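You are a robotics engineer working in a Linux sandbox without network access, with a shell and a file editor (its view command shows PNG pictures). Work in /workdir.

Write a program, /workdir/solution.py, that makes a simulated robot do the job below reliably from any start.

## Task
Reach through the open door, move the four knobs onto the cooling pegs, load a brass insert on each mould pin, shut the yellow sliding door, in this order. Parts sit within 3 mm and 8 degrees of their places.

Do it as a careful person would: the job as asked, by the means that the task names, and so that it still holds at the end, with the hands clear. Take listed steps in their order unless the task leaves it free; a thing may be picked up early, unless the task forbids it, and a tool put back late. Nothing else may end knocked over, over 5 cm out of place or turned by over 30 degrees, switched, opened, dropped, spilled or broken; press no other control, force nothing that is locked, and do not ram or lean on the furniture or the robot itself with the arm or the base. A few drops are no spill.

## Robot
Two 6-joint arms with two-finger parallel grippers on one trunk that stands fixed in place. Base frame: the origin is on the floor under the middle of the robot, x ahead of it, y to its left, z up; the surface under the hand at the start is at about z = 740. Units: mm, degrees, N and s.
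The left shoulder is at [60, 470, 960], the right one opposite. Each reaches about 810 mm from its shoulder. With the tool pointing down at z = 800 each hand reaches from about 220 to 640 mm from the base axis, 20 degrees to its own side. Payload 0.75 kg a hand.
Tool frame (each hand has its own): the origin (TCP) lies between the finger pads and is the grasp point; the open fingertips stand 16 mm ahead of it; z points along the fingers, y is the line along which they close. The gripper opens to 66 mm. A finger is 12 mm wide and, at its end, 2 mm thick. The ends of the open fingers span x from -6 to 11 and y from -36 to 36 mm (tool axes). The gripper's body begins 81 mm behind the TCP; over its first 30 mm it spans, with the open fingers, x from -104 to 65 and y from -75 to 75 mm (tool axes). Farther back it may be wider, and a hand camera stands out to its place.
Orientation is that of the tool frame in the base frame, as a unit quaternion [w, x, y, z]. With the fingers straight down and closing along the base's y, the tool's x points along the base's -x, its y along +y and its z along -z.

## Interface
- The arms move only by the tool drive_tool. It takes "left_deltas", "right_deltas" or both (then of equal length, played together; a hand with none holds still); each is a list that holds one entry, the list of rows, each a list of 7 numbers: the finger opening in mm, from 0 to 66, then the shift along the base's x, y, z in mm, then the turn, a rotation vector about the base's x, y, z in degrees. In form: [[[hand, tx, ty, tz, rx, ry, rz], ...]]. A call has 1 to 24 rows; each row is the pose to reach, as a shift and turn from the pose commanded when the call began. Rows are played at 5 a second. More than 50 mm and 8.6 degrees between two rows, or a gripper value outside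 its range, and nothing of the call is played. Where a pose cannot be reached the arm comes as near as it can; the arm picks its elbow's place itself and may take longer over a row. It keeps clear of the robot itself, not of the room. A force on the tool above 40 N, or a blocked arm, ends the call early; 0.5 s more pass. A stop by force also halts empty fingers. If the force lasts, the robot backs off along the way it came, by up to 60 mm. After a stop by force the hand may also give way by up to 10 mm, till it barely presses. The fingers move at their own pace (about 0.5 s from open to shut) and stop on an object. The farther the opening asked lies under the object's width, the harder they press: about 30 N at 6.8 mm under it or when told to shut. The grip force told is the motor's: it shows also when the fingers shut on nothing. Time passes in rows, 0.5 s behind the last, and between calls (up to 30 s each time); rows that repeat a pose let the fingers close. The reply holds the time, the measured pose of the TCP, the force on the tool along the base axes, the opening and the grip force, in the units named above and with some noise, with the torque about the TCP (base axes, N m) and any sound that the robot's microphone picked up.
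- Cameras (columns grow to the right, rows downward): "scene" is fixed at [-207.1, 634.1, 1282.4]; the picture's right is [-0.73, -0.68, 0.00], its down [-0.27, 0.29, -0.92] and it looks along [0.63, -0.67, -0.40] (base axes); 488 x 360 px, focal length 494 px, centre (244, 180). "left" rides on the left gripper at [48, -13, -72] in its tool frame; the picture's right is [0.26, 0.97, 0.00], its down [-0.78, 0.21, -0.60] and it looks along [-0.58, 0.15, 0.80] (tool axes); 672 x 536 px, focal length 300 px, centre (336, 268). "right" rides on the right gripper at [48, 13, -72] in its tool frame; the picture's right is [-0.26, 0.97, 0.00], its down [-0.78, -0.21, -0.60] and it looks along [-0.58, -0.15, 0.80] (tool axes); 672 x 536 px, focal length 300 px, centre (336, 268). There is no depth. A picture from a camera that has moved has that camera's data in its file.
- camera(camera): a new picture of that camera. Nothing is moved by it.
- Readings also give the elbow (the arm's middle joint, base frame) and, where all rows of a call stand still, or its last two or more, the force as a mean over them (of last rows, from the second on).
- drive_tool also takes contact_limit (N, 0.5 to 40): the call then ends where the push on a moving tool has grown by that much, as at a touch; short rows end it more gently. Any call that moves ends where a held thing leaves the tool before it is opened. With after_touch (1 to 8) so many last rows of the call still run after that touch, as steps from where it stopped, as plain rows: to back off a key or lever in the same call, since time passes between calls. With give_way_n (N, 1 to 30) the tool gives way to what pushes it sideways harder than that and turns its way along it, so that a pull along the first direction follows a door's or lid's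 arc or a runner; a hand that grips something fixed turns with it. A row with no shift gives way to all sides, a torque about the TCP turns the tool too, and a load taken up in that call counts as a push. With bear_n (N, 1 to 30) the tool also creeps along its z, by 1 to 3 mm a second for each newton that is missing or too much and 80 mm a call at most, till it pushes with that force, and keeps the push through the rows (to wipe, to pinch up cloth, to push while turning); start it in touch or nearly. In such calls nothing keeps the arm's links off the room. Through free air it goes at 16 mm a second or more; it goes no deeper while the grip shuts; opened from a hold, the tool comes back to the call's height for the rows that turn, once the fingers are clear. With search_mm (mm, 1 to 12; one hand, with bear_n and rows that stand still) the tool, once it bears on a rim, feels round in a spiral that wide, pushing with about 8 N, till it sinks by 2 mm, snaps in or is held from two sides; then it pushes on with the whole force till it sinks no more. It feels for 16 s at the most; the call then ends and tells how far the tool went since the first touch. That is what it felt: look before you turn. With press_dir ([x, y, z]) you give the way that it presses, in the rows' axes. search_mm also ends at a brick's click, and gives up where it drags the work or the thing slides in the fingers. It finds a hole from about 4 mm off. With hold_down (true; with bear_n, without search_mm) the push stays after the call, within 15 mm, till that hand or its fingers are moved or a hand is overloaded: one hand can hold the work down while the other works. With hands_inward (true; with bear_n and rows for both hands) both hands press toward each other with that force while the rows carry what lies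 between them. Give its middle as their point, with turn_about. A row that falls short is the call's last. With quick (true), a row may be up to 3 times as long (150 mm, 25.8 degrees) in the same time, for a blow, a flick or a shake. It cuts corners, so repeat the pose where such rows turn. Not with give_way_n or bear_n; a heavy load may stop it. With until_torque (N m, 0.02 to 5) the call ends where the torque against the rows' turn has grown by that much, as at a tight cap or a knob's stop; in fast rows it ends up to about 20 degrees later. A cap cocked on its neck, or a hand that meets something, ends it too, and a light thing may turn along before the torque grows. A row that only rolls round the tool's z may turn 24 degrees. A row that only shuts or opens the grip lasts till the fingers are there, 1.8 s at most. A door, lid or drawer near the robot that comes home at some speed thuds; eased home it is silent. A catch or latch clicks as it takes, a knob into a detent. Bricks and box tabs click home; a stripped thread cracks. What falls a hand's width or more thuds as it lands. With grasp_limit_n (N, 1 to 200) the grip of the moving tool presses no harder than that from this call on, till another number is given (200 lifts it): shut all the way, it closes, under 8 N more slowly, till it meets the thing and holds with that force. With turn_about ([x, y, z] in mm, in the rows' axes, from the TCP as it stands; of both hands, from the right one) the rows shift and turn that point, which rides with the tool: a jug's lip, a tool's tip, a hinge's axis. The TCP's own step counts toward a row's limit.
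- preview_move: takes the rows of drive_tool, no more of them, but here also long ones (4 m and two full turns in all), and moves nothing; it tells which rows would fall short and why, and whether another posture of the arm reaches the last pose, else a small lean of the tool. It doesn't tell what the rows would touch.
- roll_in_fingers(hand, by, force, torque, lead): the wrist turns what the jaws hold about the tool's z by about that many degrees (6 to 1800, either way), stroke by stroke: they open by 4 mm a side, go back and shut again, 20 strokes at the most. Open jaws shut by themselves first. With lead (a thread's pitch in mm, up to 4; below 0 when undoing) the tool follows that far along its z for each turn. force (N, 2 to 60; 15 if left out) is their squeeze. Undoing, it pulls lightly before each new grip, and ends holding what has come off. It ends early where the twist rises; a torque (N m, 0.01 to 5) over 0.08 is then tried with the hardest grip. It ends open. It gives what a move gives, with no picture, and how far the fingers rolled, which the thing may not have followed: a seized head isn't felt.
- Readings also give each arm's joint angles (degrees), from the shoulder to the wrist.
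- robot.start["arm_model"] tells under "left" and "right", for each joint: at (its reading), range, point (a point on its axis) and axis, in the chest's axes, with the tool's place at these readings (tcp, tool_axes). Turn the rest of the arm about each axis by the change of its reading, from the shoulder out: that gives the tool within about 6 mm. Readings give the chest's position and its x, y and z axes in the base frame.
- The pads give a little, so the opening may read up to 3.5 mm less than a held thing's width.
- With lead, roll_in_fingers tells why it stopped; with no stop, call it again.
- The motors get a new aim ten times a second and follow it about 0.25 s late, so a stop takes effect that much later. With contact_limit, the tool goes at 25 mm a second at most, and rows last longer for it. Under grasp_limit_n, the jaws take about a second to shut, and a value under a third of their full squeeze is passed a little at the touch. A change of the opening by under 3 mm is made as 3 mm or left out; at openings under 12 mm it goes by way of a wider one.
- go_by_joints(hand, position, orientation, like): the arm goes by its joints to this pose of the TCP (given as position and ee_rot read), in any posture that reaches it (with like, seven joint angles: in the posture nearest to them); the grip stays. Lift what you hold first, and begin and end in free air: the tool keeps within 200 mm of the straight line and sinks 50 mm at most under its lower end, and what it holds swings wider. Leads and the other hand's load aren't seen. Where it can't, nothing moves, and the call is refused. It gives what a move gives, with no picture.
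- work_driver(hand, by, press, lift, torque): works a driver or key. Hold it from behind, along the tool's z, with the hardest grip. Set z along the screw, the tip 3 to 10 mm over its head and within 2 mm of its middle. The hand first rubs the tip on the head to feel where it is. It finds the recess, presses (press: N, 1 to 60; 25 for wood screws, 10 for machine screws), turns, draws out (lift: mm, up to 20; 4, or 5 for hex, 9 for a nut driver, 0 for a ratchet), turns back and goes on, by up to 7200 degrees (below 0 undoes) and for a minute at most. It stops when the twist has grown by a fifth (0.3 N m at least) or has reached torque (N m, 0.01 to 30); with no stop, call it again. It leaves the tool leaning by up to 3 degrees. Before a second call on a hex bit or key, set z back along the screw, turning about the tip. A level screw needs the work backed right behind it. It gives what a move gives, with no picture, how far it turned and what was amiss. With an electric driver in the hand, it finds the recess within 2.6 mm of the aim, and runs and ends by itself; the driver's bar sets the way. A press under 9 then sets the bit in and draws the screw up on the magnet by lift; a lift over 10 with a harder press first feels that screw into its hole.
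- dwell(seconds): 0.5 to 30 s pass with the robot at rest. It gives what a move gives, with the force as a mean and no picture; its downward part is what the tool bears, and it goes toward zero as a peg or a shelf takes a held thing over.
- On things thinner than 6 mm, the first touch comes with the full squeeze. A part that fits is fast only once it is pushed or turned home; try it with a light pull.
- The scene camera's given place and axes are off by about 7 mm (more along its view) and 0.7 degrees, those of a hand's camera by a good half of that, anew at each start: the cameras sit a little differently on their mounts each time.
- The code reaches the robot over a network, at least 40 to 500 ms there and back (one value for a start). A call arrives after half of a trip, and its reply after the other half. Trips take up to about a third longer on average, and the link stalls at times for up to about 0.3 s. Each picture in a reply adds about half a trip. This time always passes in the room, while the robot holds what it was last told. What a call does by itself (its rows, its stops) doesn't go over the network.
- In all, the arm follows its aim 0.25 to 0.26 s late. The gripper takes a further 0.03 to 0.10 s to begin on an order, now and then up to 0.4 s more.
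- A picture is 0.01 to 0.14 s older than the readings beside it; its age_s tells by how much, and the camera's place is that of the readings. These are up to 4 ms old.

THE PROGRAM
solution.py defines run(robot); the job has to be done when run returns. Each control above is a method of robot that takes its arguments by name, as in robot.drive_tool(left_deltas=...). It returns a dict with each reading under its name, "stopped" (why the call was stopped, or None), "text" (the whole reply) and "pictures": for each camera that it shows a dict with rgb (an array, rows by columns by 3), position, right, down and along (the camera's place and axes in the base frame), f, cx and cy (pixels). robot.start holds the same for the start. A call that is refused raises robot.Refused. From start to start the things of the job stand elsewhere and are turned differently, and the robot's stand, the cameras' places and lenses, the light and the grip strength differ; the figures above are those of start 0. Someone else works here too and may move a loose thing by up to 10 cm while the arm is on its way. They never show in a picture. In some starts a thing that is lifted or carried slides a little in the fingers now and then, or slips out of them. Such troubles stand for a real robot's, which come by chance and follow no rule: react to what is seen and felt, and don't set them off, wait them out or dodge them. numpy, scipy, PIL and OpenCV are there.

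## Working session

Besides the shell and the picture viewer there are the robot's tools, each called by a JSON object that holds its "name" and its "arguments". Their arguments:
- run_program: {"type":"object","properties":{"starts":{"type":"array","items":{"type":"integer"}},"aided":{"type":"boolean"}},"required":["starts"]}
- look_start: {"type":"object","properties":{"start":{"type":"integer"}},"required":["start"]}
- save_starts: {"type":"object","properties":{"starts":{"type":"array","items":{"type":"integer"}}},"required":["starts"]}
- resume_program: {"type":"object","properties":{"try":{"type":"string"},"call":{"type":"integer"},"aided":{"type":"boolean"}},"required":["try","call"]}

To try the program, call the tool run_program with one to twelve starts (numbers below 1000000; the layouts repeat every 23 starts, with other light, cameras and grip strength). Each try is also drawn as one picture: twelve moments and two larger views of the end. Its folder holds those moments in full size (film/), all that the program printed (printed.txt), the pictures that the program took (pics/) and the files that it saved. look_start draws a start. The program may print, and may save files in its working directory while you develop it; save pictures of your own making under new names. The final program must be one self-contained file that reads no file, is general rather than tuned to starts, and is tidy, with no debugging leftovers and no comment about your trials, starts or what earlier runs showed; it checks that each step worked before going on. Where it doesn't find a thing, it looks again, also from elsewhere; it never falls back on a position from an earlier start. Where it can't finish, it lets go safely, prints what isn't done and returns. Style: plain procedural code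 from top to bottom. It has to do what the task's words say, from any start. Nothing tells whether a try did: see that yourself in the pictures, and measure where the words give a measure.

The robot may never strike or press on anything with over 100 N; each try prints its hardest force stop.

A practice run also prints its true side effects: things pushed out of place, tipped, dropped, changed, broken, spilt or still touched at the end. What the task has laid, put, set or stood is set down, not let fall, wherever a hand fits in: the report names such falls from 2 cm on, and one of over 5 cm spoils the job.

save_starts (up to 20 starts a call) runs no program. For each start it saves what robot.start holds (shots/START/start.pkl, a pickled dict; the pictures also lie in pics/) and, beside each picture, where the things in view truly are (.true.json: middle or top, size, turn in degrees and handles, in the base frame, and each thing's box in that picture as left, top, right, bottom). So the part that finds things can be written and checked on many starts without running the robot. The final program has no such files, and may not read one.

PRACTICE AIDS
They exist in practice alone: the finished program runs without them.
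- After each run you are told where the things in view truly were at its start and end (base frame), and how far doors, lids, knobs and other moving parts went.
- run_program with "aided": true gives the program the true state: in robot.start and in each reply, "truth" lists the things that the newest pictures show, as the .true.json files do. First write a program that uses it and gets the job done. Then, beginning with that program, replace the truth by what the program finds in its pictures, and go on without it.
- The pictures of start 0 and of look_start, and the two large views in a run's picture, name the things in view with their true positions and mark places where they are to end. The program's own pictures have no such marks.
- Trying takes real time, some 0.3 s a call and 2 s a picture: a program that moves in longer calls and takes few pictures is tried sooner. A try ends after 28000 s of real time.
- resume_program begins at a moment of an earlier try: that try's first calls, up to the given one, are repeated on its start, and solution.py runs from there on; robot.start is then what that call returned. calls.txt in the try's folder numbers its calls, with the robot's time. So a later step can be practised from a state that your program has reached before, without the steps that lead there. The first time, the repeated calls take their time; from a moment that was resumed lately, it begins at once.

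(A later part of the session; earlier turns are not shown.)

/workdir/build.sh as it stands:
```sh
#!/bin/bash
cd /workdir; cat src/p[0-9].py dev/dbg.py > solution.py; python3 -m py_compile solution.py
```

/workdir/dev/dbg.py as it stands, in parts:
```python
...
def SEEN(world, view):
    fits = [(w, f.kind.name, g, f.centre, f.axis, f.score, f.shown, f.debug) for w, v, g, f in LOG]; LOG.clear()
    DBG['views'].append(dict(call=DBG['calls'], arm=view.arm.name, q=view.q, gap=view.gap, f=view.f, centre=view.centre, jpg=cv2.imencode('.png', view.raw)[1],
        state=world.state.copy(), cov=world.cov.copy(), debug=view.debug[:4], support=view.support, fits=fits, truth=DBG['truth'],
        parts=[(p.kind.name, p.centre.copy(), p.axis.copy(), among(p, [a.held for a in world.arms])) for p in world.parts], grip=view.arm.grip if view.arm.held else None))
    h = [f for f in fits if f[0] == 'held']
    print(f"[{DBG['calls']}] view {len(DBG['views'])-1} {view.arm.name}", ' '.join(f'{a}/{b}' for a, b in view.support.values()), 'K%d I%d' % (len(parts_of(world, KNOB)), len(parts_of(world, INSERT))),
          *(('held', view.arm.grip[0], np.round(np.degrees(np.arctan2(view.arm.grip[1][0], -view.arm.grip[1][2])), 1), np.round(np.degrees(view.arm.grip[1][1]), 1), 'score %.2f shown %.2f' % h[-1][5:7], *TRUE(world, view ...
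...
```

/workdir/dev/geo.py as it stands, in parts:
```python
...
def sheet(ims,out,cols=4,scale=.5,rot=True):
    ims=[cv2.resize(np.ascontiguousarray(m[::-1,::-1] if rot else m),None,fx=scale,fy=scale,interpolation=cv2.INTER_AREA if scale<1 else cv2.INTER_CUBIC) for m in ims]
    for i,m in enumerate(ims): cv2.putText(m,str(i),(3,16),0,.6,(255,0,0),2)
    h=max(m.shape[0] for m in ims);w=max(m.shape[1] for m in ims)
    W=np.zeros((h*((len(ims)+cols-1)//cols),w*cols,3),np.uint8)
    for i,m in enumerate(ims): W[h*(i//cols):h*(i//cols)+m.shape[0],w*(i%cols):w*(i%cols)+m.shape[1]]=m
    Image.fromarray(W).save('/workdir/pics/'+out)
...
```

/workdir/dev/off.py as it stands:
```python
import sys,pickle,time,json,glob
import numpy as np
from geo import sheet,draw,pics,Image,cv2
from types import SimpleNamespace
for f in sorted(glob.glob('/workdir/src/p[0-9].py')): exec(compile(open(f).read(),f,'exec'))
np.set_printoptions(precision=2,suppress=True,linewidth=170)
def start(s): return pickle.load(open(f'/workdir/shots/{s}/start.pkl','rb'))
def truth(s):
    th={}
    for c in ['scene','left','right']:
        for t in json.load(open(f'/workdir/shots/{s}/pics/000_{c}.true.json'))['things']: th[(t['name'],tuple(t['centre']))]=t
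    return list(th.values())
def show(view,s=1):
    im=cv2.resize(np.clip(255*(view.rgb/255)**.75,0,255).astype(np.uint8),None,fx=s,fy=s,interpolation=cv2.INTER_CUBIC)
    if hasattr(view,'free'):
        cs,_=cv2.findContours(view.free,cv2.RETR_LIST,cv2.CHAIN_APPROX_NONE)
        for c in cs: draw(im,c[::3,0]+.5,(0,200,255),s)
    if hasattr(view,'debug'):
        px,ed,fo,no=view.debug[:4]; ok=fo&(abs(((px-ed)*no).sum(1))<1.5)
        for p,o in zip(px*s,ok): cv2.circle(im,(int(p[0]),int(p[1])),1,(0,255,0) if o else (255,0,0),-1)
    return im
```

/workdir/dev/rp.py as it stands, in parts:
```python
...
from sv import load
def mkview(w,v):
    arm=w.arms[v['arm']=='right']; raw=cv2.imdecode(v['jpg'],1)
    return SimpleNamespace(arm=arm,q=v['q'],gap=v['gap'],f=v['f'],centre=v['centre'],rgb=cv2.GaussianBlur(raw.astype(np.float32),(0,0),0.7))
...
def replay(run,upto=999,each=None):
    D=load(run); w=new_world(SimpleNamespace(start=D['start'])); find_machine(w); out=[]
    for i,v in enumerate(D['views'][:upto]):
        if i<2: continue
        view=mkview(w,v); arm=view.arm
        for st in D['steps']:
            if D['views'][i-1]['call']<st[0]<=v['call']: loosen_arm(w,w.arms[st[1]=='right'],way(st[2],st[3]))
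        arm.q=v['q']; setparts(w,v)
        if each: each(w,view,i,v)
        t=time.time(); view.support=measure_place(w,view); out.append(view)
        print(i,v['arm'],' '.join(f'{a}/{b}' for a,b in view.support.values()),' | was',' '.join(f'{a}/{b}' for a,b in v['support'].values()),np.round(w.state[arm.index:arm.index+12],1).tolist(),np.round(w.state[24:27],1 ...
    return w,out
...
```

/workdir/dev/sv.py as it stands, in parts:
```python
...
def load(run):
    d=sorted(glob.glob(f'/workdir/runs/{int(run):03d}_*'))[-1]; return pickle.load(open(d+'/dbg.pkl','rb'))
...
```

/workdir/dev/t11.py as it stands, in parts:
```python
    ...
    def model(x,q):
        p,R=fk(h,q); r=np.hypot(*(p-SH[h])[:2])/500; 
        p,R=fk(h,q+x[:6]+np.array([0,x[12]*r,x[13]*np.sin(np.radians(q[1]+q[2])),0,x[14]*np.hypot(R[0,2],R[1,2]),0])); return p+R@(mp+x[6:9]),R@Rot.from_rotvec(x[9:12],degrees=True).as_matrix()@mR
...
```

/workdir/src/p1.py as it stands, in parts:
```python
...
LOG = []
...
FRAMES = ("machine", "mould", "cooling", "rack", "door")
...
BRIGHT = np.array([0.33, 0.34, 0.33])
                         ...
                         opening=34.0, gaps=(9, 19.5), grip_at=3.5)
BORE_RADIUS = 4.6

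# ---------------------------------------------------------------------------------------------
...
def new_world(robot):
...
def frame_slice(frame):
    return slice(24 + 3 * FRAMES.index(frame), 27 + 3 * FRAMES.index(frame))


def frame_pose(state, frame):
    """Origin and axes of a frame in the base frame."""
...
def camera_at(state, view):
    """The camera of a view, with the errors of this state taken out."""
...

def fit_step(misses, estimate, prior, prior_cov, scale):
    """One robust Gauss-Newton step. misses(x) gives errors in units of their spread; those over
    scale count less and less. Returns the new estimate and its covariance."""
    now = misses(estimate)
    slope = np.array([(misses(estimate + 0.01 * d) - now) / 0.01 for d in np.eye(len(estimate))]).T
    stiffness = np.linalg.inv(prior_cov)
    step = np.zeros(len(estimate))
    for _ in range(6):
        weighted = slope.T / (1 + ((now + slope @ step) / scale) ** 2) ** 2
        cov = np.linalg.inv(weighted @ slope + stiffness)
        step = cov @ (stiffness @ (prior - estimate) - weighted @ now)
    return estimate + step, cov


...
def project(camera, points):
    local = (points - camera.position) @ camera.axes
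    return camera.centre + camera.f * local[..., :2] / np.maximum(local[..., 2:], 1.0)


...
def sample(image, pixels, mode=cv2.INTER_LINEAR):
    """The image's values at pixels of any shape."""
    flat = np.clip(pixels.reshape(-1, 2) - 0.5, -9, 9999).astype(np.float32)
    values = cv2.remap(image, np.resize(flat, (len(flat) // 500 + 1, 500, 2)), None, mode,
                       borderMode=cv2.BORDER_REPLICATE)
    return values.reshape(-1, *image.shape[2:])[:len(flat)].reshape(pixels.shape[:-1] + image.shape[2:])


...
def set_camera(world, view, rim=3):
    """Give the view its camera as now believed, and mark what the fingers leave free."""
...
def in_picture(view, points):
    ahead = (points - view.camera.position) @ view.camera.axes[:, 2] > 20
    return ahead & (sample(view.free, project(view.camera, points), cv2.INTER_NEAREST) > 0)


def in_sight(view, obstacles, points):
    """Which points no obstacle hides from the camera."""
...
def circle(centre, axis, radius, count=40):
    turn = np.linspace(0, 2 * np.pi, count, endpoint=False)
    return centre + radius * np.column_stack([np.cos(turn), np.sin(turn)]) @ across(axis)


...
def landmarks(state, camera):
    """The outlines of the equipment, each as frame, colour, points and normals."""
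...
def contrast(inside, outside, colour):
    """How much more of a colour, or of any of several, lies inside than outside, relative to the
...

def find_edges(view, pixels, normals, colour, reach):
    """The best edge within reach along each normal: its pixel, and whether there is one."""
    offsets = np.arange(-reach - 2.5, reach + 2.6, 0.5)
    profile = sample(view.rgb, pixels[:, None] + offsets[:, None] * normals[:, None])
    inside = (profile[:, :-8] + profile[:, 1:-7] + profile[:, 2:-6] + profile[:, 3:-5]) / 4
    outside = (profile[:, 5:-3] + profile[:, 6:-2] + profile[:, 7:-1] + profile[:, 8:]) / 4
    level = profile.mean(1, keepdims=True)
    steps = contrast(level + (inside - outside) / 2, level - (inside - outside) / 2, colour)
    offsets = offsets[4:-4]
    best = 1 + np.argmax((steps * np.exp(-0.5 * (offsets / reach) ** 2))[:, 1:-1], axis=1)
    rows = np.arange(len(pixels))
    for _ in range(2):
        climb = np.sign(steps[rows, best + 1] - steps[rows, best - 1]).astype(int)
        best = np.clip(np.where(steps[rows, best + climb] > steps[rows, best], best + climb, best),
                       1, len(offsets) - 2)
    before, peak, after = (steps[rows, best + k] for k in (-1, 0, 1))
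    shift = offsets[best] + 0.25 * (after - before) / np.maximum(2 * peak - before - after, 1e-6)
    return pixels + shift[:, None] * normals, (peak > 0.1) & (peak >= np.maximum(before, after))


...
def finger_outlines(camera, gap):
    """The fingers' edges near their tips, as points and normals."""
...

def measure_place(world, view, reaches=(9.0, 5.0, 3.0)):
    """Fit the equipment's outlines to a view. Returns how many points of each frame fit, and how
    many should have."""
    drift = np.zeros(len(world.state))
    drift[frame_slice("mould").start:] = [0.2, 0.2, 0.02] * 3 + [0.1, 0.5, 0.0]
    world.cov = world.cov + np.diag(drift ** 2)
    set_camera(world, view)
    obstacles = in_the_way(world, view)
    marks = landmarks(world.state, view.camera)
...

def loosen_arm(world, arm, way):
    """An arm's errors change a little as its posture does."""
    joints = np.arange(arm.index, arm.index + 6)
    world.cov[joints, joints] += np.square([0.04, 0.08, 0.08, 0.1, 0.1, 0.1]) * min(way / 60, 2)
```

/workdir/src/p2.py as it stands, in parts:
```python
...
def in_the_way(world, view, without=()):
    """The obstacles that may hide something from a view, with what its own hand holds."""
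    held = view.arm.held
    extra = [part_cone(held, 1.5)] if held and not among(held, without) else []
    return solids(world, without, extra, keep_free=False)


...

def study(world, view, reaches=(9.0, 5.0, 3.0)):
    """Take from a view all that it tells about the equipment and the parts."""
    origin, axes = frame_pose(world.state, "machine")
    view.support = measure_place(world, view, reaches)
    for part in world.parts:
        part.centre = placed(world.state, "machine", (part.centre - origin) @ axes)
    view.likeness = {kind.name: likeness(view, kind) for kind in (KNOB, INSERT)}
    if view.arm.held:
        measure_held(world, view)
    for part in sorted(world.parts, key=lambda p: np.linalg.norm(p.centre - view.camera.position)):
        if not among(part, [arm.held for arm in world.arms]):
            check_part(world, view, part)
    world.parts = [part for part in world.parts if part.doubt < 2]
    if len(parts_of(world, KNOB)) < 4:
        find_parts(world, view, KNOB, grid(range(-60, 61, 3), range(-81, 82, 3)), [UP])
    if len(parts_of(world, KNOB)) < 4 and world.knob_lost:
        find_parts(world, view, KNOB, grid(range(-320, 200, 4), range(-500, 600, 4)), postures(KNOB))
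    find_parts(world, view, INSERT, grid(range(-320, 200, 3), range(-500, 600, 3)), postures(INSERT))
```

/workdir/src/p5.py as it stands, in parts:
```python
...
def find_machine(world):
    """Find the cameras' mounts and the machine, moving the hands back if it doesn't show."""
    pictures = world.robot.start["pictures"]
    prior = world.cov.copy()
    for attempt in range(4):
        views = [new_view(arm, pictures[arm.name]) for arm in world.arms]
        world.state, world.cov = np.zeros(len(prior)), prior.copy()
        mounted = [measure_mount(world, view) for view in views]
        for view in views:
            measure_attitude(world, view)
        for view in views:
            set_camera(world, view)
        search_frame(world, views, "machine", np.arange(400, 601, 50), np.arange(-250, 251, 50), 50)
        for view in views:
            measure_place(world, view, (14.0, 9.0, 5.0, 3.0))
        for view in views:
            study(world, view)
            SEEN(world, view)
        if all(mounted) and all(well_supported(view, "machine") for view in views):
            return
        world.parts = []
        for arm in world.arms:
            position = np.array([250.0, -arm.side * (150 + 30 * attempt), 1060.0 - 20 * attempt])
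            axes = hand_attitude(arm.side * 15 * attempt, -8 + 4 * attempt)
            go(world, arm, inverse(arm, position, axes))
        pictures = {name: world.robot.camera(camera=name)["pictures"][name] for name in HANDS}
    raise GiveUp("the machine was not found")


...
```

```bash
cd /workdir && python3 - <<'EOF'
p=open('src/p1.py').read()
old=p[p.index('def find_edges'):p.index('# ----',p.index('def find_edges'))]
new='''def edge_steps(view, pixels, normals, colour, reach):
    """Offsets along the normals, in half pixels up to reach, and the step in colour at each."""
    offsets = np.arange(-reach - 2.5, reach + 2.6, 0.5)
    profile = sample(view.rgb, pixels[:, None] + offsets[:, None] * normals[:, None])
    inside = (profile[:, :-8] + profile[:, 1:-7] + profile[:, 2:-6] + profile[:, 3:-5]) / 4
    outside = (profile[:, 5:-3] + profile[:, 6:-2] + profile[:, 7:-1] + profile[:, 8:]) / 4
    level = profile.mean(1, keepdims=True)
    return offsets[4:-4], contrast(level + (inside - outside) / 2, level - (inside - outside) / 2, colour)


def find_edges(view, pixels, normals, colour, reach):
    """The best edge within reach along each normal: its pixel, and whether there is one."""
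    offsets, steps = edge_steps(view, pixels, normals, colour, reach)
    best = 1 + np.argmax((steps * np.exp(-0.5 * (offsets / reach) ** 2))[:, 1:-1], axis=1)
    rows = np.arange(len(pixels))
    for _ in range(2):
        climb = np.sign(steps[rows, best + 1] - steps[rows, best - 1]).astype(int)
        best = np.clip(np.where(steps[rows, best + climb] > steps[rows, best], best + climb, best),
                       1, len(offsets) - 2)
    before, peak, after = (steps[rows, best + k] for k in (-1, 0, 1))
    shift = offsets[best] + 0.25 * (after - before) / np.maximum(2 * peak - before - after, 1e-6)
    return pixels + shift[:, None] * normals, (peak > 0.1) & (peak >= np.maximum(before, after))


'''
p=p.replace(old,new)
p=p.replace('''def fit_step(misses''','''def slopes(function, x):
    """A function's values at x, and their derivatives."""
    now = function(x)
    return now, np.array([(function(x + 0.01 * d) - now) / 0.01 for d in np.eye(len(x))]).T


def fit_step(misses''')
p=p.replace('''    now = misses(estimate)
    slope = np.array([(misses(estimate + 0.01 * d) - now) / 0.01 for d in np.eye(len(estimate))]).T
''','''    now, slope = slopes(misses, estimate)
''')
old=p[p.index('def measure_place'):p.index('def loosen_arm')]
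new='''def likeliest_change(world, slope, strengths):
    """The change of state that puts most outline points on edges. slope tells how it moves each
    point along its normal, strengths how strong the edges are there, in steps of half a pixel."""
    root = np.linalg.cholesky(world.cov)
    effects, sizes, directions = np.linalg.svd(slope @ root, full_matrices=False)
    effects, directions = (effects * sizes)[:, :9], directions[:9]
    stride = np.linalg.norm(effects, axis=0) / np.sqrt(len(effects))
    rows, middle = np.arange(len(strengths)), strengths.shape[1] // 2
    tries = world.random.normal(size=(2500, len(directions))) * world.random.uniform(0, 3.5, (2500, 1))
    for blur in (7.0, 5.0, 3.5, 2.5, 1.8, 1.2):
        kernel = np.exp(-0.5 * (np.arange(-3 * blur, 3 * blur, 0.5) / blur) ** 2)
        merit = np.max([np.roll(strengths, k - len(kernel) // 2, 1) * weight
                        for k, weight in enumerate(kernel)], axis=0)
        columns = np.clip(np.rint(2 * tries @ effects.T).astype(int) + middle, 0, 2 * middle)
        scores = merit[rows, columns].sum(1) - 0.5 * np.square(tries).sum(1)
        best = tries[np.argsort(-scores)[:100]]
        jumps = world.random.normal(size=(1500, len(directions))) * np.minimum(0.3 * blur / stride, 0.6)
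        tries = np.vstack([best, np.tile(best, (15, 1)) + jumps])
    LOG.append(("wide", np.round(stride, 1), np.round(best[0], 1)))
    return root @ (best[0] @ directions)


def measure_place(world, view):
    """Fit the equipment's outlines to a view. Returns how many points of each frame fit, and how
    many should have."""
    drift = np.zeros(len(world.state))
    drift[frame_slice("mould").start:] = [0.2, 0.2, 0.02] * 3 + [0.1, 0.5, 0.0]
    world.cov = world.cov + np.diag(drift ** 2)
    set_camera(world, view)
    obstacles = in_the_way(world, view)
    marks = landmarks(world.state, view.camera)
    points, normals = (np.concatenate([m[k] for m in marks]) for k in (2, 3))
    owner = np.concatenate([np.full(len(m[2]), k) for k, m in enumerate(marks)])
    shown = in_picture(view, points)
    shown[shown] = in_sight(view, obstacles, points[shown])
    points, normals, owner = points[shown], normals[shown], owner[shown]
    frames = np.array([FRAMES.index(m[0]) for m in marks])[owner]

    def poses(state):
        origins, axes = zip(*(frame_pose(state, frame) for frame in FRAMES))
        return np.array(origins)[frames], np.array(axes)[frames]

    origins, axes = poses(world.state)
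    local = np.einsum("ni,nij->nj", points - origins, axes)

    def pixels(state):
        origins, axes = poses(state)
        return project(camera_at(state, view), origins + np.einsum("nij,nj->ni", axes, local))

    def by_outline(function, state, reach):
        return [function(view, pixels(state)[owner == k], normals[owner == k], marks[k][1], reach)
                for k in np.unique(owner)]

    def misses(state):
        return (np.sum((pixels(state) - edges) * normals, axis=1) / spread)[found]

    # The points of one outline share the error of its place in the model.
    shared = EDGE_ERROR * view.f / np.linalg.norm(points - view.camera.position, axis=1)
    spread = np.sqrt(1.0 + np.bincount(owner)[owner] * shared ** 2)
    strengths = np.concatenate([steps for _, steps in by_outline(edge_steps, world.state, 45.0)])
    slope = slopes(lambda state: np.sum(pixels(state) * normals, axis=1), world.state)[1]
    estimate = world.state + likeliest_change(world, slope, np.clip(strengths / 0.35, 0, 1))
    for reach in (5.0, 4.0, 3.0):
        edges, found = (np.concatenate(column) for column in zip(*by_outline(find_edges, estimate, reach)))
        estimate, cov = fit_step(misses, estimate, world.state, world.cov, 0.6 * reach / spread[found])
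    world.state, world.cov = estimate, cov
    set_camera(world, view)
    fitting = frames[found][np.abs(misses(estimate)) * spread[found] < 1.0 + 2 * shared[found]]
    view.debug = (pixels(estimate), edges, found, normals, points, owner, marks)
    return {frame: (int(np.sum(fitting == k)), int(np.sum(frames == k)))
            for k, frame in enumerate(FRAMES)}


'''
p=p.replace(old,new)
p=p.replace('BORE_RADIUS = 4.6','BORE_RADIUS = 4.6\nEDGE_ERROR = 0.3')
open('src/p1.py','w').write(p)
p=open('src/p2.py').read()
p=p.replace('def study(world, view, reaches=(9.0, 5.0, 3.0)):','def study(world, view):').replace('measure_place(world, view, reaches)','measure_place(world, view)')
open('src/p2.py','w').write(p)
p=open('src/p5.py').read()
p=p.replace('measure_place(world, view, (14.0, 9.0, 5.0, 3.0))','measure_place(world, view)')
open('src/p5.py','w').write(p)
p=open('dev/rp.py').read()
p=p.replace("'%.2f'%(time.time()-t))","'%.2f'%(time.time()-t),*([] if QUIET else [l for l in LOG if l[0]=='wide'][-1][1:]))").replace("def mkview","QUIET=False\ndef mkview")
open('dev/rp.py','w').write(p)
p=open('dev/dbg.py').read()
p=p.replace("for w, v, g, f in LOG]","for w, v, g, f in [l for l in LOG if l[0] != 'wide']]")
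open('dev/dbg.py','w').write(p)
EOF
cd dev && python3 rp.py 11 14 15 16 18 19 21
```

```text
2 left 123/187 160/175 0/0 0/0 0/0  | was 124/187 159/169 0/0 0/0 0/0 [0.5, 0.4, -1.1, 1.2, 1.5, -2.3, -1.3, 3.9, 0.8, -0.1, -0.2, 0.2] [467.  -16.6  -0.7] 0.66 [7.6 2.5 0.8 0.5 0.4 0.2 0.1 0.1 0. ] [-1.1  1.4 -3.8  1.2 -0.3  2.5 -0.2 -0.1  1. ]
3 left 96/163 122/138 0/0 0/0 0/0  | was 98/158 121/142 0/0 0/0 0/0 [0.5, 0.4, -1.1, 1.2, 1.4, -2.3, -1.3, 3.9, 0.8, -0.1, -0.2, 0.2] [467.5 -17.   -0.7] 0.33 [1.5 1.  0.6 0.3 0.3 0.2 0.1 0.1 0. ] [-0.3  0.1  0.7  0.7  0.1  1.1  0.8  0.  -0. ]
4 left 111/175 120/125 0/0 0/0 0/0  | was 112/174 121/126 0/0 0/0 0/0 [0.5, 0.4, -1.0, 1.1, 1.3, -2.3, -1.3, 3.8, 0.8, -0.1, -0.2, 0.2] [467.3 -16.8  -0.7] 0.25 [1.3 0.9 0.4 0.3 0.2 0.1 0.1 0.1 0. ] [-0.1  0.9  0.9 -0.6 -1.  -0.4 -0.   0.6 -0.1]
5 left 40/54 8/8 79/88 0/0 0/0  | was 40/55 8/8 79/82 0/0 0/0 [0.4, 0.3, -1.0, 1.1, 1.3, -2.1, -1.3, 3.8, 0.7, -0.2, -0.2, 0.2] [467.7 -16.8  -0.5] 0.24 [3.  1.5 0.8 0.6 0.2 0.1 0.1 0.1 0.1] [-0.2 -0.2 -1.1  0.4  0.2  0.6  0.1 -0.1 -0. ]
6 left 31/42 2/2 87/94 0/0 0/0  | was 32/43 2/2 79/86 0/0 0/0 [0.4, 0.3, -1.0, 1.1, 1.2, -2.0, -1.3, 3.7, 0.7, -0.2, -0.2, 0.2] [467.8 -16.8  -0.4] 0.22 [1.  0.5 0.3 0.2 0.2 0.1 0.1 0.  0. ] [-0.  -0.   0.2 -0.1 -0.   0.   0.  -0.1  0. ]
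7 left 38/53 5/6 109/117 0/0 0/0  | was 38/53 5/6 105/118 0/0 0/0 [0.4, 0.3, -0.9, 1.1, 1.1, -2.1, -1.3, 3.7, 0.7, -0.2, -0.2, 0.1] [467.6 -16.7  -0.4] 0.15 [1.9 0.9 0.4 0.3 0.2 0.1 0.1 0.1 0.1] [-0.1  0.   0.3 -0.6  0.2  0.3 -0.1  0.4 -0. ]
8 left 48/55 75/85 0/0 0/0 0/0  | was 42/56 78/88 0/0 0/0 0/0 [0.4, 0.3, -0.8, 1.2, 1.1, -2.2, -1.3, 3.7, 0.6, -0.2, -0.1, 0.2] [467.5 -16.7  -0.5] 0.10 [4.5 2.5 1.1 0.5 0.4 0.1 0.  0.  0. ] [ 0.6  0.1 -0.  -0.3 -0.6  0.1 -0.   0.  -0.7]
9 left 32/34 70/74 0/0 0/0 0/0  | was 33/36 73/75 0/0 0/0 0/0 [0.5, 0.2, -0.6, 1.1, 1.0, -2.3, -1.3, 3.7, 0.6, -0.2, -0.1, 0.2] [467.4 -16.5  -0.5] 0.08 [2.1 1.  0.5 0.4 0.3 0.1 0.1 0.  0. ] [ 0.4 -0.3 -1.2 -0.4  0.3 -0.2  0.2  0.2  0.2]
10 left 49/58 89/100 0/0 0/0 0/0  | was 44/56 89/98 0/0 0/0 0/0 [0.4, 0.2, -0.6, 1.1, 0.9, -2.3, -1.3, 3.8, 0.6, -0.2, -0.1, 0.2] [467.4 -16.5  -0.5] 0.13 [1.8 1.  0.5 0.3 0.2 0.1 0.  0.  0. ] [ 0.2 -0.1 -0.9 -0.6  0.1 -0.3 -0.6 -0.1 -0.1]
11 left 17/34 0/0 51/54 0/0 0/0  | was 17/34 0/0 47/47 0/0 0/0 [0.4, 0.1, -0.6, 1.1, 0.9, -2.4, -1.3, 3.7, 0.6, -0.2, -0.2, 0.2] [467.3 -16.5  -0.5] 0.08 [4.3 2.1 0.7 0.2 0.2 0.1 0.  0.  0. ] [ 0.4 -0.3  0.3 -0.  -0.1 -0.2 -0.   0.2 -0.2]
12 left 14/27 0/0 34/37 0/0 0/0  | was 14/27 0/0 34/38 0/0 0/0 [0.4, 0.1, -0.6, 1.1, 0.9, -2.3, -1.3, 3.7, 0.6, -0.2, -0.1, 0.2] [467.3 -16.5  -0.5] 0.07 [1.5 0.8 0.3 0.2 0.2 0.  0.  0.  0. ] [ 0.2 -0.  -0.   0.1  0.1  0.   0.1 -0.1  0. ]
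13 left 13/26 0/0 74/83 0/0 0/0  | was 13/26 0/0 74/84 0/0 0/0 [0.4, 0.1, -0.6, 1.1, 0.9, -2.3, -1.3, 3.7, 0.6, -0.2, -0.1, 0.2] [467.4 -16.5  -0.5] 0.09 [2.4 1.  0.4 0.2 0.2 0.1 0.  0.  0. ] [ 0.1  0.   0.  -0.   0.1 -0.  -0.1 -0.1  0.1]
14 right 68/100 61/81 0/0 0/0 0/0  | was 47/99 9/80 0/0 0/0 0/0 [1.1, 0.2, -1.7, -3.1, 2.7, -1.5, -3.1, -4.2, 1.9, 0.2, -0.1, -0.5] [474.3 -11.8   0.4] 0.11 [7.  4.8 1.6 0.9 0.6 0.4 0.1 0.  0. ] [ 1.6  1.  -5.2  0.1 -1.3  0.8 -1.2 -0.5 -0.9]
15 right 139/179 167/208 17/17 1/11 34/138  | was 120/174 67/216 4/13 0/9 33/138 [0.9, -0.2, -0.9, -3.2, 3.0, -1.6, -3.0, -3.9, 2.0, 0.3, -0.2, -0.4] [473.6 -12.2   0.3] 0.32 [2.2 1.5 0.6 0.6 0.2 0.2 0.2 0.2 0.1] [ 2.3  1.8 -1.  -4.4 -0.7  1.1 -1.6  0.6  2.1]
16 right 146/223 204/230 0/0 30/42 0/92  | was 131/190 172/232 0/0 26/41 1/92 [0.9, -0.2, -0.9, -3.1, 2.9, -1.6, -3.0, -3.8, 1.9, 0.3, -0.2, -0.4] [473.9 -11.9   0.4] 0.28 [1.1 0.7 0.3 0.3 0.2 0.2 0.1 0.1 0.1] [ 0.3 -1.6  1.  -0.7  0.1 -0.5  0.4  0.6  1.4]
17 right 129/169 180/214 0/0 8/9 2/84  | was 129/169 176/225 0/0 5/9 1/84 [0.9, -0.4, -0.6, -3.0, 2.8, -1.6, -3.0, -3.7, 1.9, 0.4, -0.2, -0.4] [474.  -11.8   0.4] 0.26 [1.6 0.8 0.4 0.4 0.2 0.2 0.1 0.1 0.1] [-0.4 -0.3 -0.   1.8 -0.8  0.2  0.4 -0.3 -0.5]
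18 right 102/105 154/176 0/0 10/25 0/0  | was 103/106 168/195 0/0 9/34 0/0 [0.9, -0.4, -0.4, -3.0, 2.6, -1.6, -3.0, -3.7, 1.8, 0.4, -0.2, -0.4] [473.7 -12.1   0.4] 0.16 [1.4 0.6 0.4 0.2 0.2 0.1 0.1 0.1 0.1] [-0.8  0.4 -1.2  0.2 -0.4 -1.2  0.6  0.5  0. ]
19 right 0/0 0/0 0/78 0/0 0/0  | was 0/0 0/0 5/67 0/0 0/0 [0.9, -0.3, -0.6, -3.1, 2.4, -1.7, -3.0, -3.7, 1.8, 0.4, -0.1, -0.4] [474.  -11.7   0.4] 0.08 [3.2 2.4 1.  0.5 0.2 0.2 0.  0.  0. ] [ 4.4  2.3  0.1 -1.7 -1.   0.1 -0.4 -1.  -0.1]
20 right 0/0 0/0 14/88 0/0 0/0  | was 0/0 0/0 1/49 0/0 0/0 [0.9, -0.0, -0.9, -3.2, 2.2, -1.7, -3.1, -3.8, 1.6, 0.3, -0.1, -0.4] [474.3 -11.2   0.4] 0.12 [3.1 2.8 1.2 0.8 0.2 0.2 0.  0.  0. ] [-3.8 -1.9 -0.5 -1.6 -0.1  0.9  0.  -0.  -0.3]
21 right 15/26 0/0 21/43 0/0 0/0  | was 11/23 0/0 9/39 0/0 0/0 [0.9, -0.2, -1.1, -4.0, 1.9, -1.5, -3.0, -3.8, 1.7, 0.3, -0.2, -0.4] [473.9 -11.5   0.4] 0.08 [6.2 2.3 1.8 0.4 0.3 0.1 0.1 0.  0. ] [-1.9  0.8 -0.8 -0.8  0.1  0.6 -0.2 -0.2  0.4]
22 right 13/22 0/0 23/27 0/0 0/0  | was 10/20 0/0 8/26 0/0 0/0 [0.8, -0.2, -1.0, -3.9, 1.9, -1.6, -3.0, -3.8, 1.7, 0.3, -0.1, -0.4] [473.9 -11.5   0.4] 0.08 [1.3 0.8 0.4 0.3 0.3 0.1 0.  0.  0. ] [ 0.1  0.  -0.  -0.1 -0.1 -0.1 -0.   0.1 -0.1]
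23 right 14/25 0/0 23/52 0/0 0/0  | was 9/22 0/0 11/40 0/0 0/0 [0.8, -0.2, -1.0, -3.9, 1.8, -1.6, -3.0, -3.8, 1.7, 0.3, -0.1, -0.4] [473.8 -11.5   0.4] 0.08 [1.9 1.8 0.8 0.3 0.2 0.1 0.1 0.  0. ] [-0.   0.1 -0.   0.   0.1  0.  -0.1  0.   0. ]
```

View /workdir/pics/sv.png

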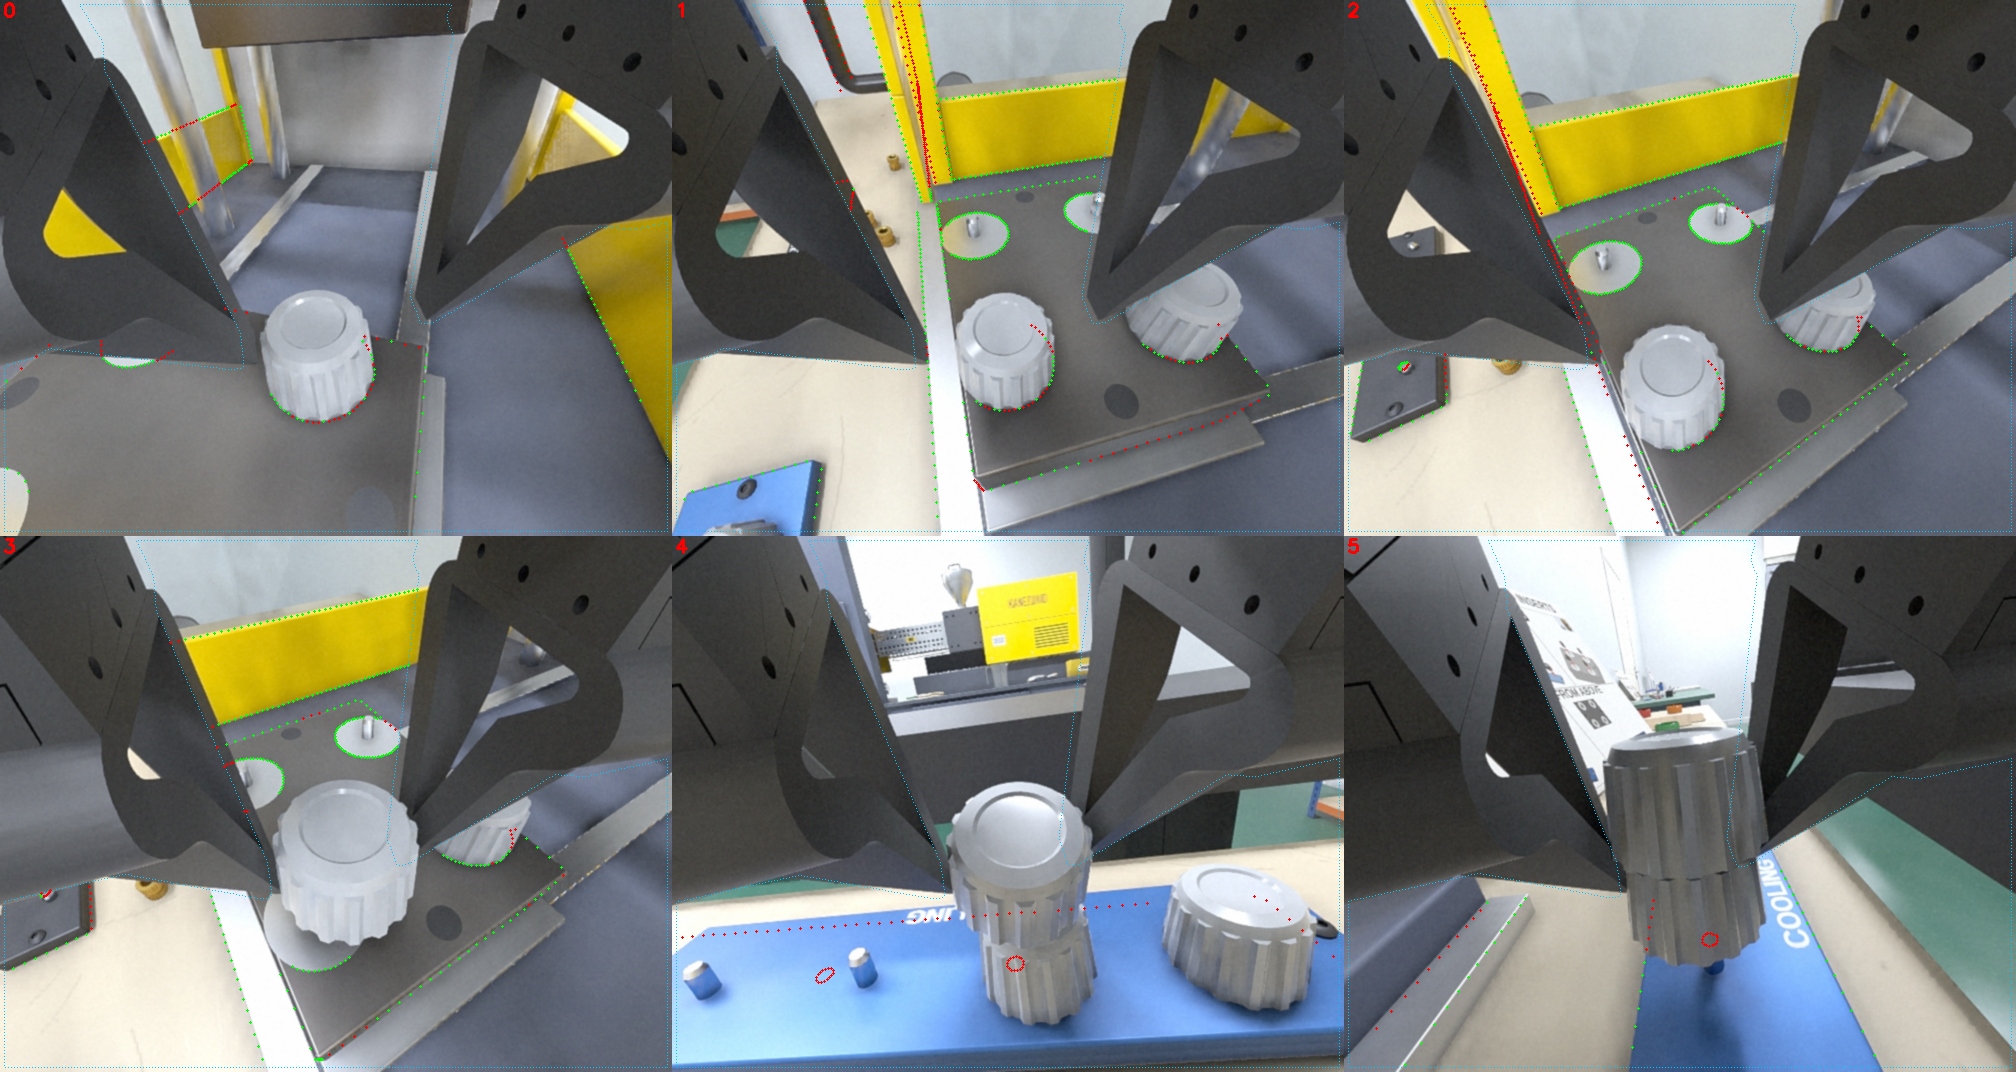

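```bash
cd /workdir/dev && cat > t24.py <<'EOF'
import rp
from rp import *
D=load(11)
for i,v in enumerate(D['views']): print(i,v['arm'],v['q'])
def each(w,view,i,v):
    if i>=14:
        j=np.arange(12,18); w.cov[j,j]+=np.square([.2,.3,.3,1.5,1.5,1.5])
w,out=replay(11,each=each)
sheet([show(out[i-2]) for i in (19,20,21,22)],'sv.png',cols=2,scale=1)
EOF
python3 t24.py | cut -c1-190 | sed -n '1,24p;37,50p'
```

```text
0 left [60.4 16.4 65.8  0.2 99.1 60.6]
1 right [59.9 10.4 72.5  0.1 97.9 59.8]
2 left [49.  46.1 52.3 -1.6 67.2  4.9]
3 left [49.9 48.8 53.4 -2.9 63.   7.7]
4 left [49.6 47.9 48.5 -2.3 69.3  7.1]
5 left [68.  50.9 56.4  1.9 56.7 -5.8]
6 left [68.7 52.8 57.   0.6 54.6 -4.9]
7 left [68.7 54.5 51.3  0.5 60.  -4.9]
8 left [ 49.3  44.1  59.  -21.6  53.3  45.4]
9 left [ 49.5  46.9  60.6 -22.6  49.3  47.3]
10 left [ 49.4  45.1  57.5 -21.3  54.5  44.9]
11 left [70.  56.  50.4  4.  43.4 -4.9]
12 left [70.4 58.9 49.   2.2 41.8 -3.9]
13 left [70.5 60.3 44.6  2.2 46.7 -4.3]
14 right [41.8 47.2 51.3 -0.1 66.5 14.3]
15 right [ 45.5  42.   57.7   6.8  75.7 -43.9]
16 right [ 46.5  42.4  56.3   4.9  74.2 -27. ]
17 right [ 46.2  45.8  58.7   5.7  69.7 -27.6]
18 right [ 45.6  45.   53.8   5.5  76.3 -27.2]
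19 right [  43.8   36.7   90.9   20.2   80.6 -155. ]
20 right [  44.1   37.6   92.7   20.    77.3 -156.6]
21 right [ 63.2  35.   94.  -16.4  76.1 151. ]
22 right [ 63.7  37.7  95.1 -17.1  73.6 153.2]
23 right [ 62.8  34.7  96.1 -16.5  73.3 152.8]
14 right 68/100 64/81 0/0 0/0 0/0  | was 47/99 9/80 0/0 0/0 0/0 [1.1, 0.4, -2.0, -2.9, 2.9, -1.5, -3.1, -4.1, 2.1, 0.2, -0.2, -0.5] [474.8 -11.    0.5] 0.24 [14.1 11.7  3.4  3.1  1.4  0.8  0
15 right 136/178 168/206 17/17 1/11 34/139  | was 120/174 67/216 4/13 0/9 33/138 [0.7, -0.0, -1.3, -3.0, 3.3, -1.9, -3.1, -3.7, 2.2, 0.5, -0.2, -0.4] [474.8 -11.1   0.5] 0.80 [9.6 8.5 4.4 1.
16 right 144/221 200/227 0/0 29/42 2/92  | was 131/190 172/232 0/0 26/41 1/92 [0.8, -0.1, -1.1, -2.9, 3.0, -1.5, -3.1, -3.7, 2.3, 0.5, -0.2, -0.4] [474.9 -11.    0.5] 0.26 [9.5 8.6 4.3 1.6 0
17 right 130/170 177/214 0/0 5/9 1/85  | was 129/169 176/225 0/0 5/9 1/84 [0.8, -0.3, -0.8, -2.8, 2.9, -1.9, -3.1, -3.6, 2.3, 0.5, -0.2, -0.4] [474.9 -11.    0.5] 0.31 [10.6  8.2  4.7  2.1  
18 right 100/105 157/173 0/0 20/29 0/0  | was 103/106 168/195 0/0 9/34 0/0 [0.7, -0.1, -1.0, -2.6, 3.0, -2.1, -3.1, -3.6, 2.2, 0.5, -0.2, -0.4] [474.7 -11.3   0.5] 0.45 [12.3  8.2  2.5  2.2 
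19 right 0/0 0/0 32/76 0/0 0/0  | was 0/0 0/0 5/67 0/0 0/0 [0.6, 0.0, -1.0, -3.6, 1.5, -0.7, -3.1, -3.7, 2.2, 0.5, -0.2, -0.4] [474.7 -11.2   0.5] 0.13 [15.8 10.1  3.1  1.7  0.3  0.3  0.   0
20 right 0/0 0/0 60/112 0/0 0/0  | was 0/0 0/0 1/49 0/0 0/0 [0.6, -0.4, -1.5, -5.2, 2.7, -0.6, -3.0, -3.7, 2.2, 0.5, -0.2, -0.4] [474.6 -11.2   0.5] 0.16 [19.2  9.1  4.7  3.7  0.5  0.4  0.  
21 right 14/36 0/0 18/41 0/0 0/0  | was 11/23 0/0 9/39 0/0 0/0 [0.7, -0.2, -1.2, -3.9, 1.7, -1.8, -3.0, -3.7, 2.2, 0.5, -0.2, -0.4] [474.5 -11.3   0.4] 0.08 [16.1  9.2  2.8  2.8  0.6  0.3  0
22 right 12/22 0/0 22/27 0/0 0/0  | was 10/20 0/0 8/26 0/0 0/0 [0.6, -0.1, -1.2, -3.9, 2.0, -2.5, -3.0, -3.7, 2.2, 0.5, -0.2, -0.4] [474.5 -11.3   0.4] 0.09 [17.4  5.4  1.6  1.   0.6  0.1  0
23 right 14/25 0/0 23/52 0/0 0/0  | was 9/22 0/0 11/40 0/0 0/0 [0.5, -0.1, -1.2, -4.0, 2.0, -2.6, -3.0, -3.7, 2.2, 0.5, -0.2, -0.4] [474.5 -11.3   0.4] 0.14 [15.7  7.9  2.6  1.6  0.5  0.3  0
```

View /workdir/pics/sv.png

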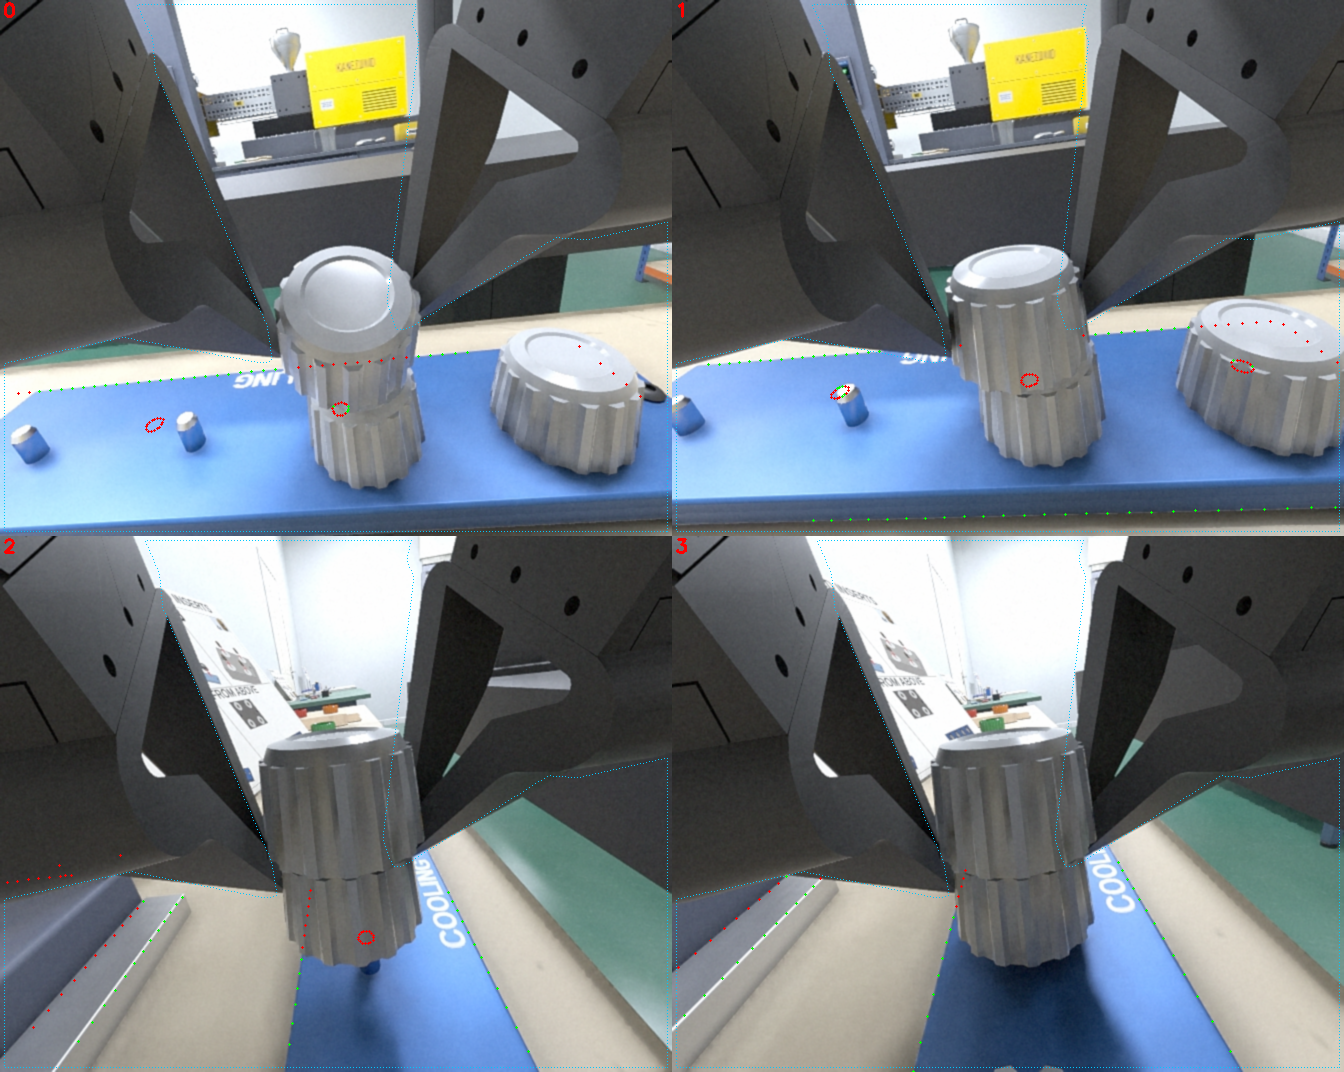

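```bash
cd /workdir/dev && cat > t25.py <<'EOF'
import rp
from rp import *
D=load(sys.argv[1]); w=new_world(SimpleNamespace(start=D['start'])); find_machine(w)
ims=[]
for i,v in enumerate(D['views']):
    view=mkview(w,v); cam=camera_at(w.state,view); res=[]; im=cv2.resize(np.clip(255*(view.rgb/255)**.6,0,255).astype(np.uint8),None,fx=2,fy=2)
    for k,side in enumerate((-1,1)):
        best=[]
        for dy in np.arange(-5,7,.1):
            P,N=finger_outlines(cam,view.gap+2*dy); P,N=P[70*k+10:70*k+70],N[70*k+10:70*k+70]; px=project(cam,P)
            st=contrast(sample(view.rgb,px-1.5*N),sample(view.rgb,px+1.5*N),-BRIGHT); best.append((np.clip(st,-.3,1.0).mean(),dy))
        res.append(max(best))
    P,N=finger_outlines(cam,view.gap)
    for p in project(cam,P)*2: cv2.circle(im,(int(p[0]),int(p[1])),1,(255,0,0),-1)
    ims.append(im[200:800,350:1000])
    print(i,v['arm'],'gap',v['gap'],'outward',[('%.1f (%.2f)'%(d,s)) for s,d in res])
sheet([ims[int(i)] for i in sys.argv[2:]],'sv.png',cols=3,scale=1)
EOF
python3 t25.py 11 1 17 18 19 4 11
```

```text
0 left gap 66.0 outward ['-0.0 (0.46)', '0.1 (0.60)']
1 right gap 66.0 outward ['0.2 (0.87)', '0.1 (0.28)']
2 left gap 58.0 outward ['0.2 (0.45)', '0.1 (0.42)']
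3 left gap 58.0 outward ['0.2 (0.43)', '0.1 (0.30)']
4 left gap 41.5 outward ['0.5 (0.45)', '0.3 (0.41)']
5 left gap 41.5 outward ['0.5 (0.62)', '0.4 (0.48)']
6 left gap 41.5 outward ['0.5 (0.62)', '0.4 (0.53)']
7 left gap 55.4 outward ['0.4 (0.72)', '0.2 (0.45)']
8 left gap 58.5 outward ['0.2 (0.50)', '0.1 (0.48)']
9 left gap 58.5 outward ['0.2 (0.49)', '0.1 (0.51)']
10 left gap 39.8 outward ['0.4 (0.41)', '0.2 (0.32)']
11 left gap 39.4 outward ['0.5 (0.63)', '0.4 (0.56)']
12 left gap 39.4 outward ['0.5 (0.63)', '0.4 (0.58)']
13 left gap 53.4 outward ['0.3 (0.73)', '0.3 (0.69)']
14 right gap 58.0 outward ['0.5 (0.48)', '-0.2 (0.28)']
15 right gap 58.0 outward ['0.4 (0.49)', '-0.3 (0.44)']
16 right gap 58.0 outward ['0.5 (0.48)', '-3.3 (0.27)']
17 right gap 58.1 outward ['0.4 (0.39)', '-0.6 (0.33)']
18 right gap 41.8 outward ['1.2 (0.40)', '-0.6 (0.28)']
19 right gap 41.5 outward ['6.7 (0.21)', '-0.6 (0.43)']
20 right gap 40.6 outward ['6.7 (0.24)', '-0.6 (0.51)']
21 right gap 39.1 outward ['1.5 (0.48)', '-0.5 (0.66)']
22 right gap 39.1 outward ['1.5 (0.50)', '-0.5 (0.69)']
23 right gap 39.1 outward ['1.4 (0.48)', '-0.5 (0.67)']
```

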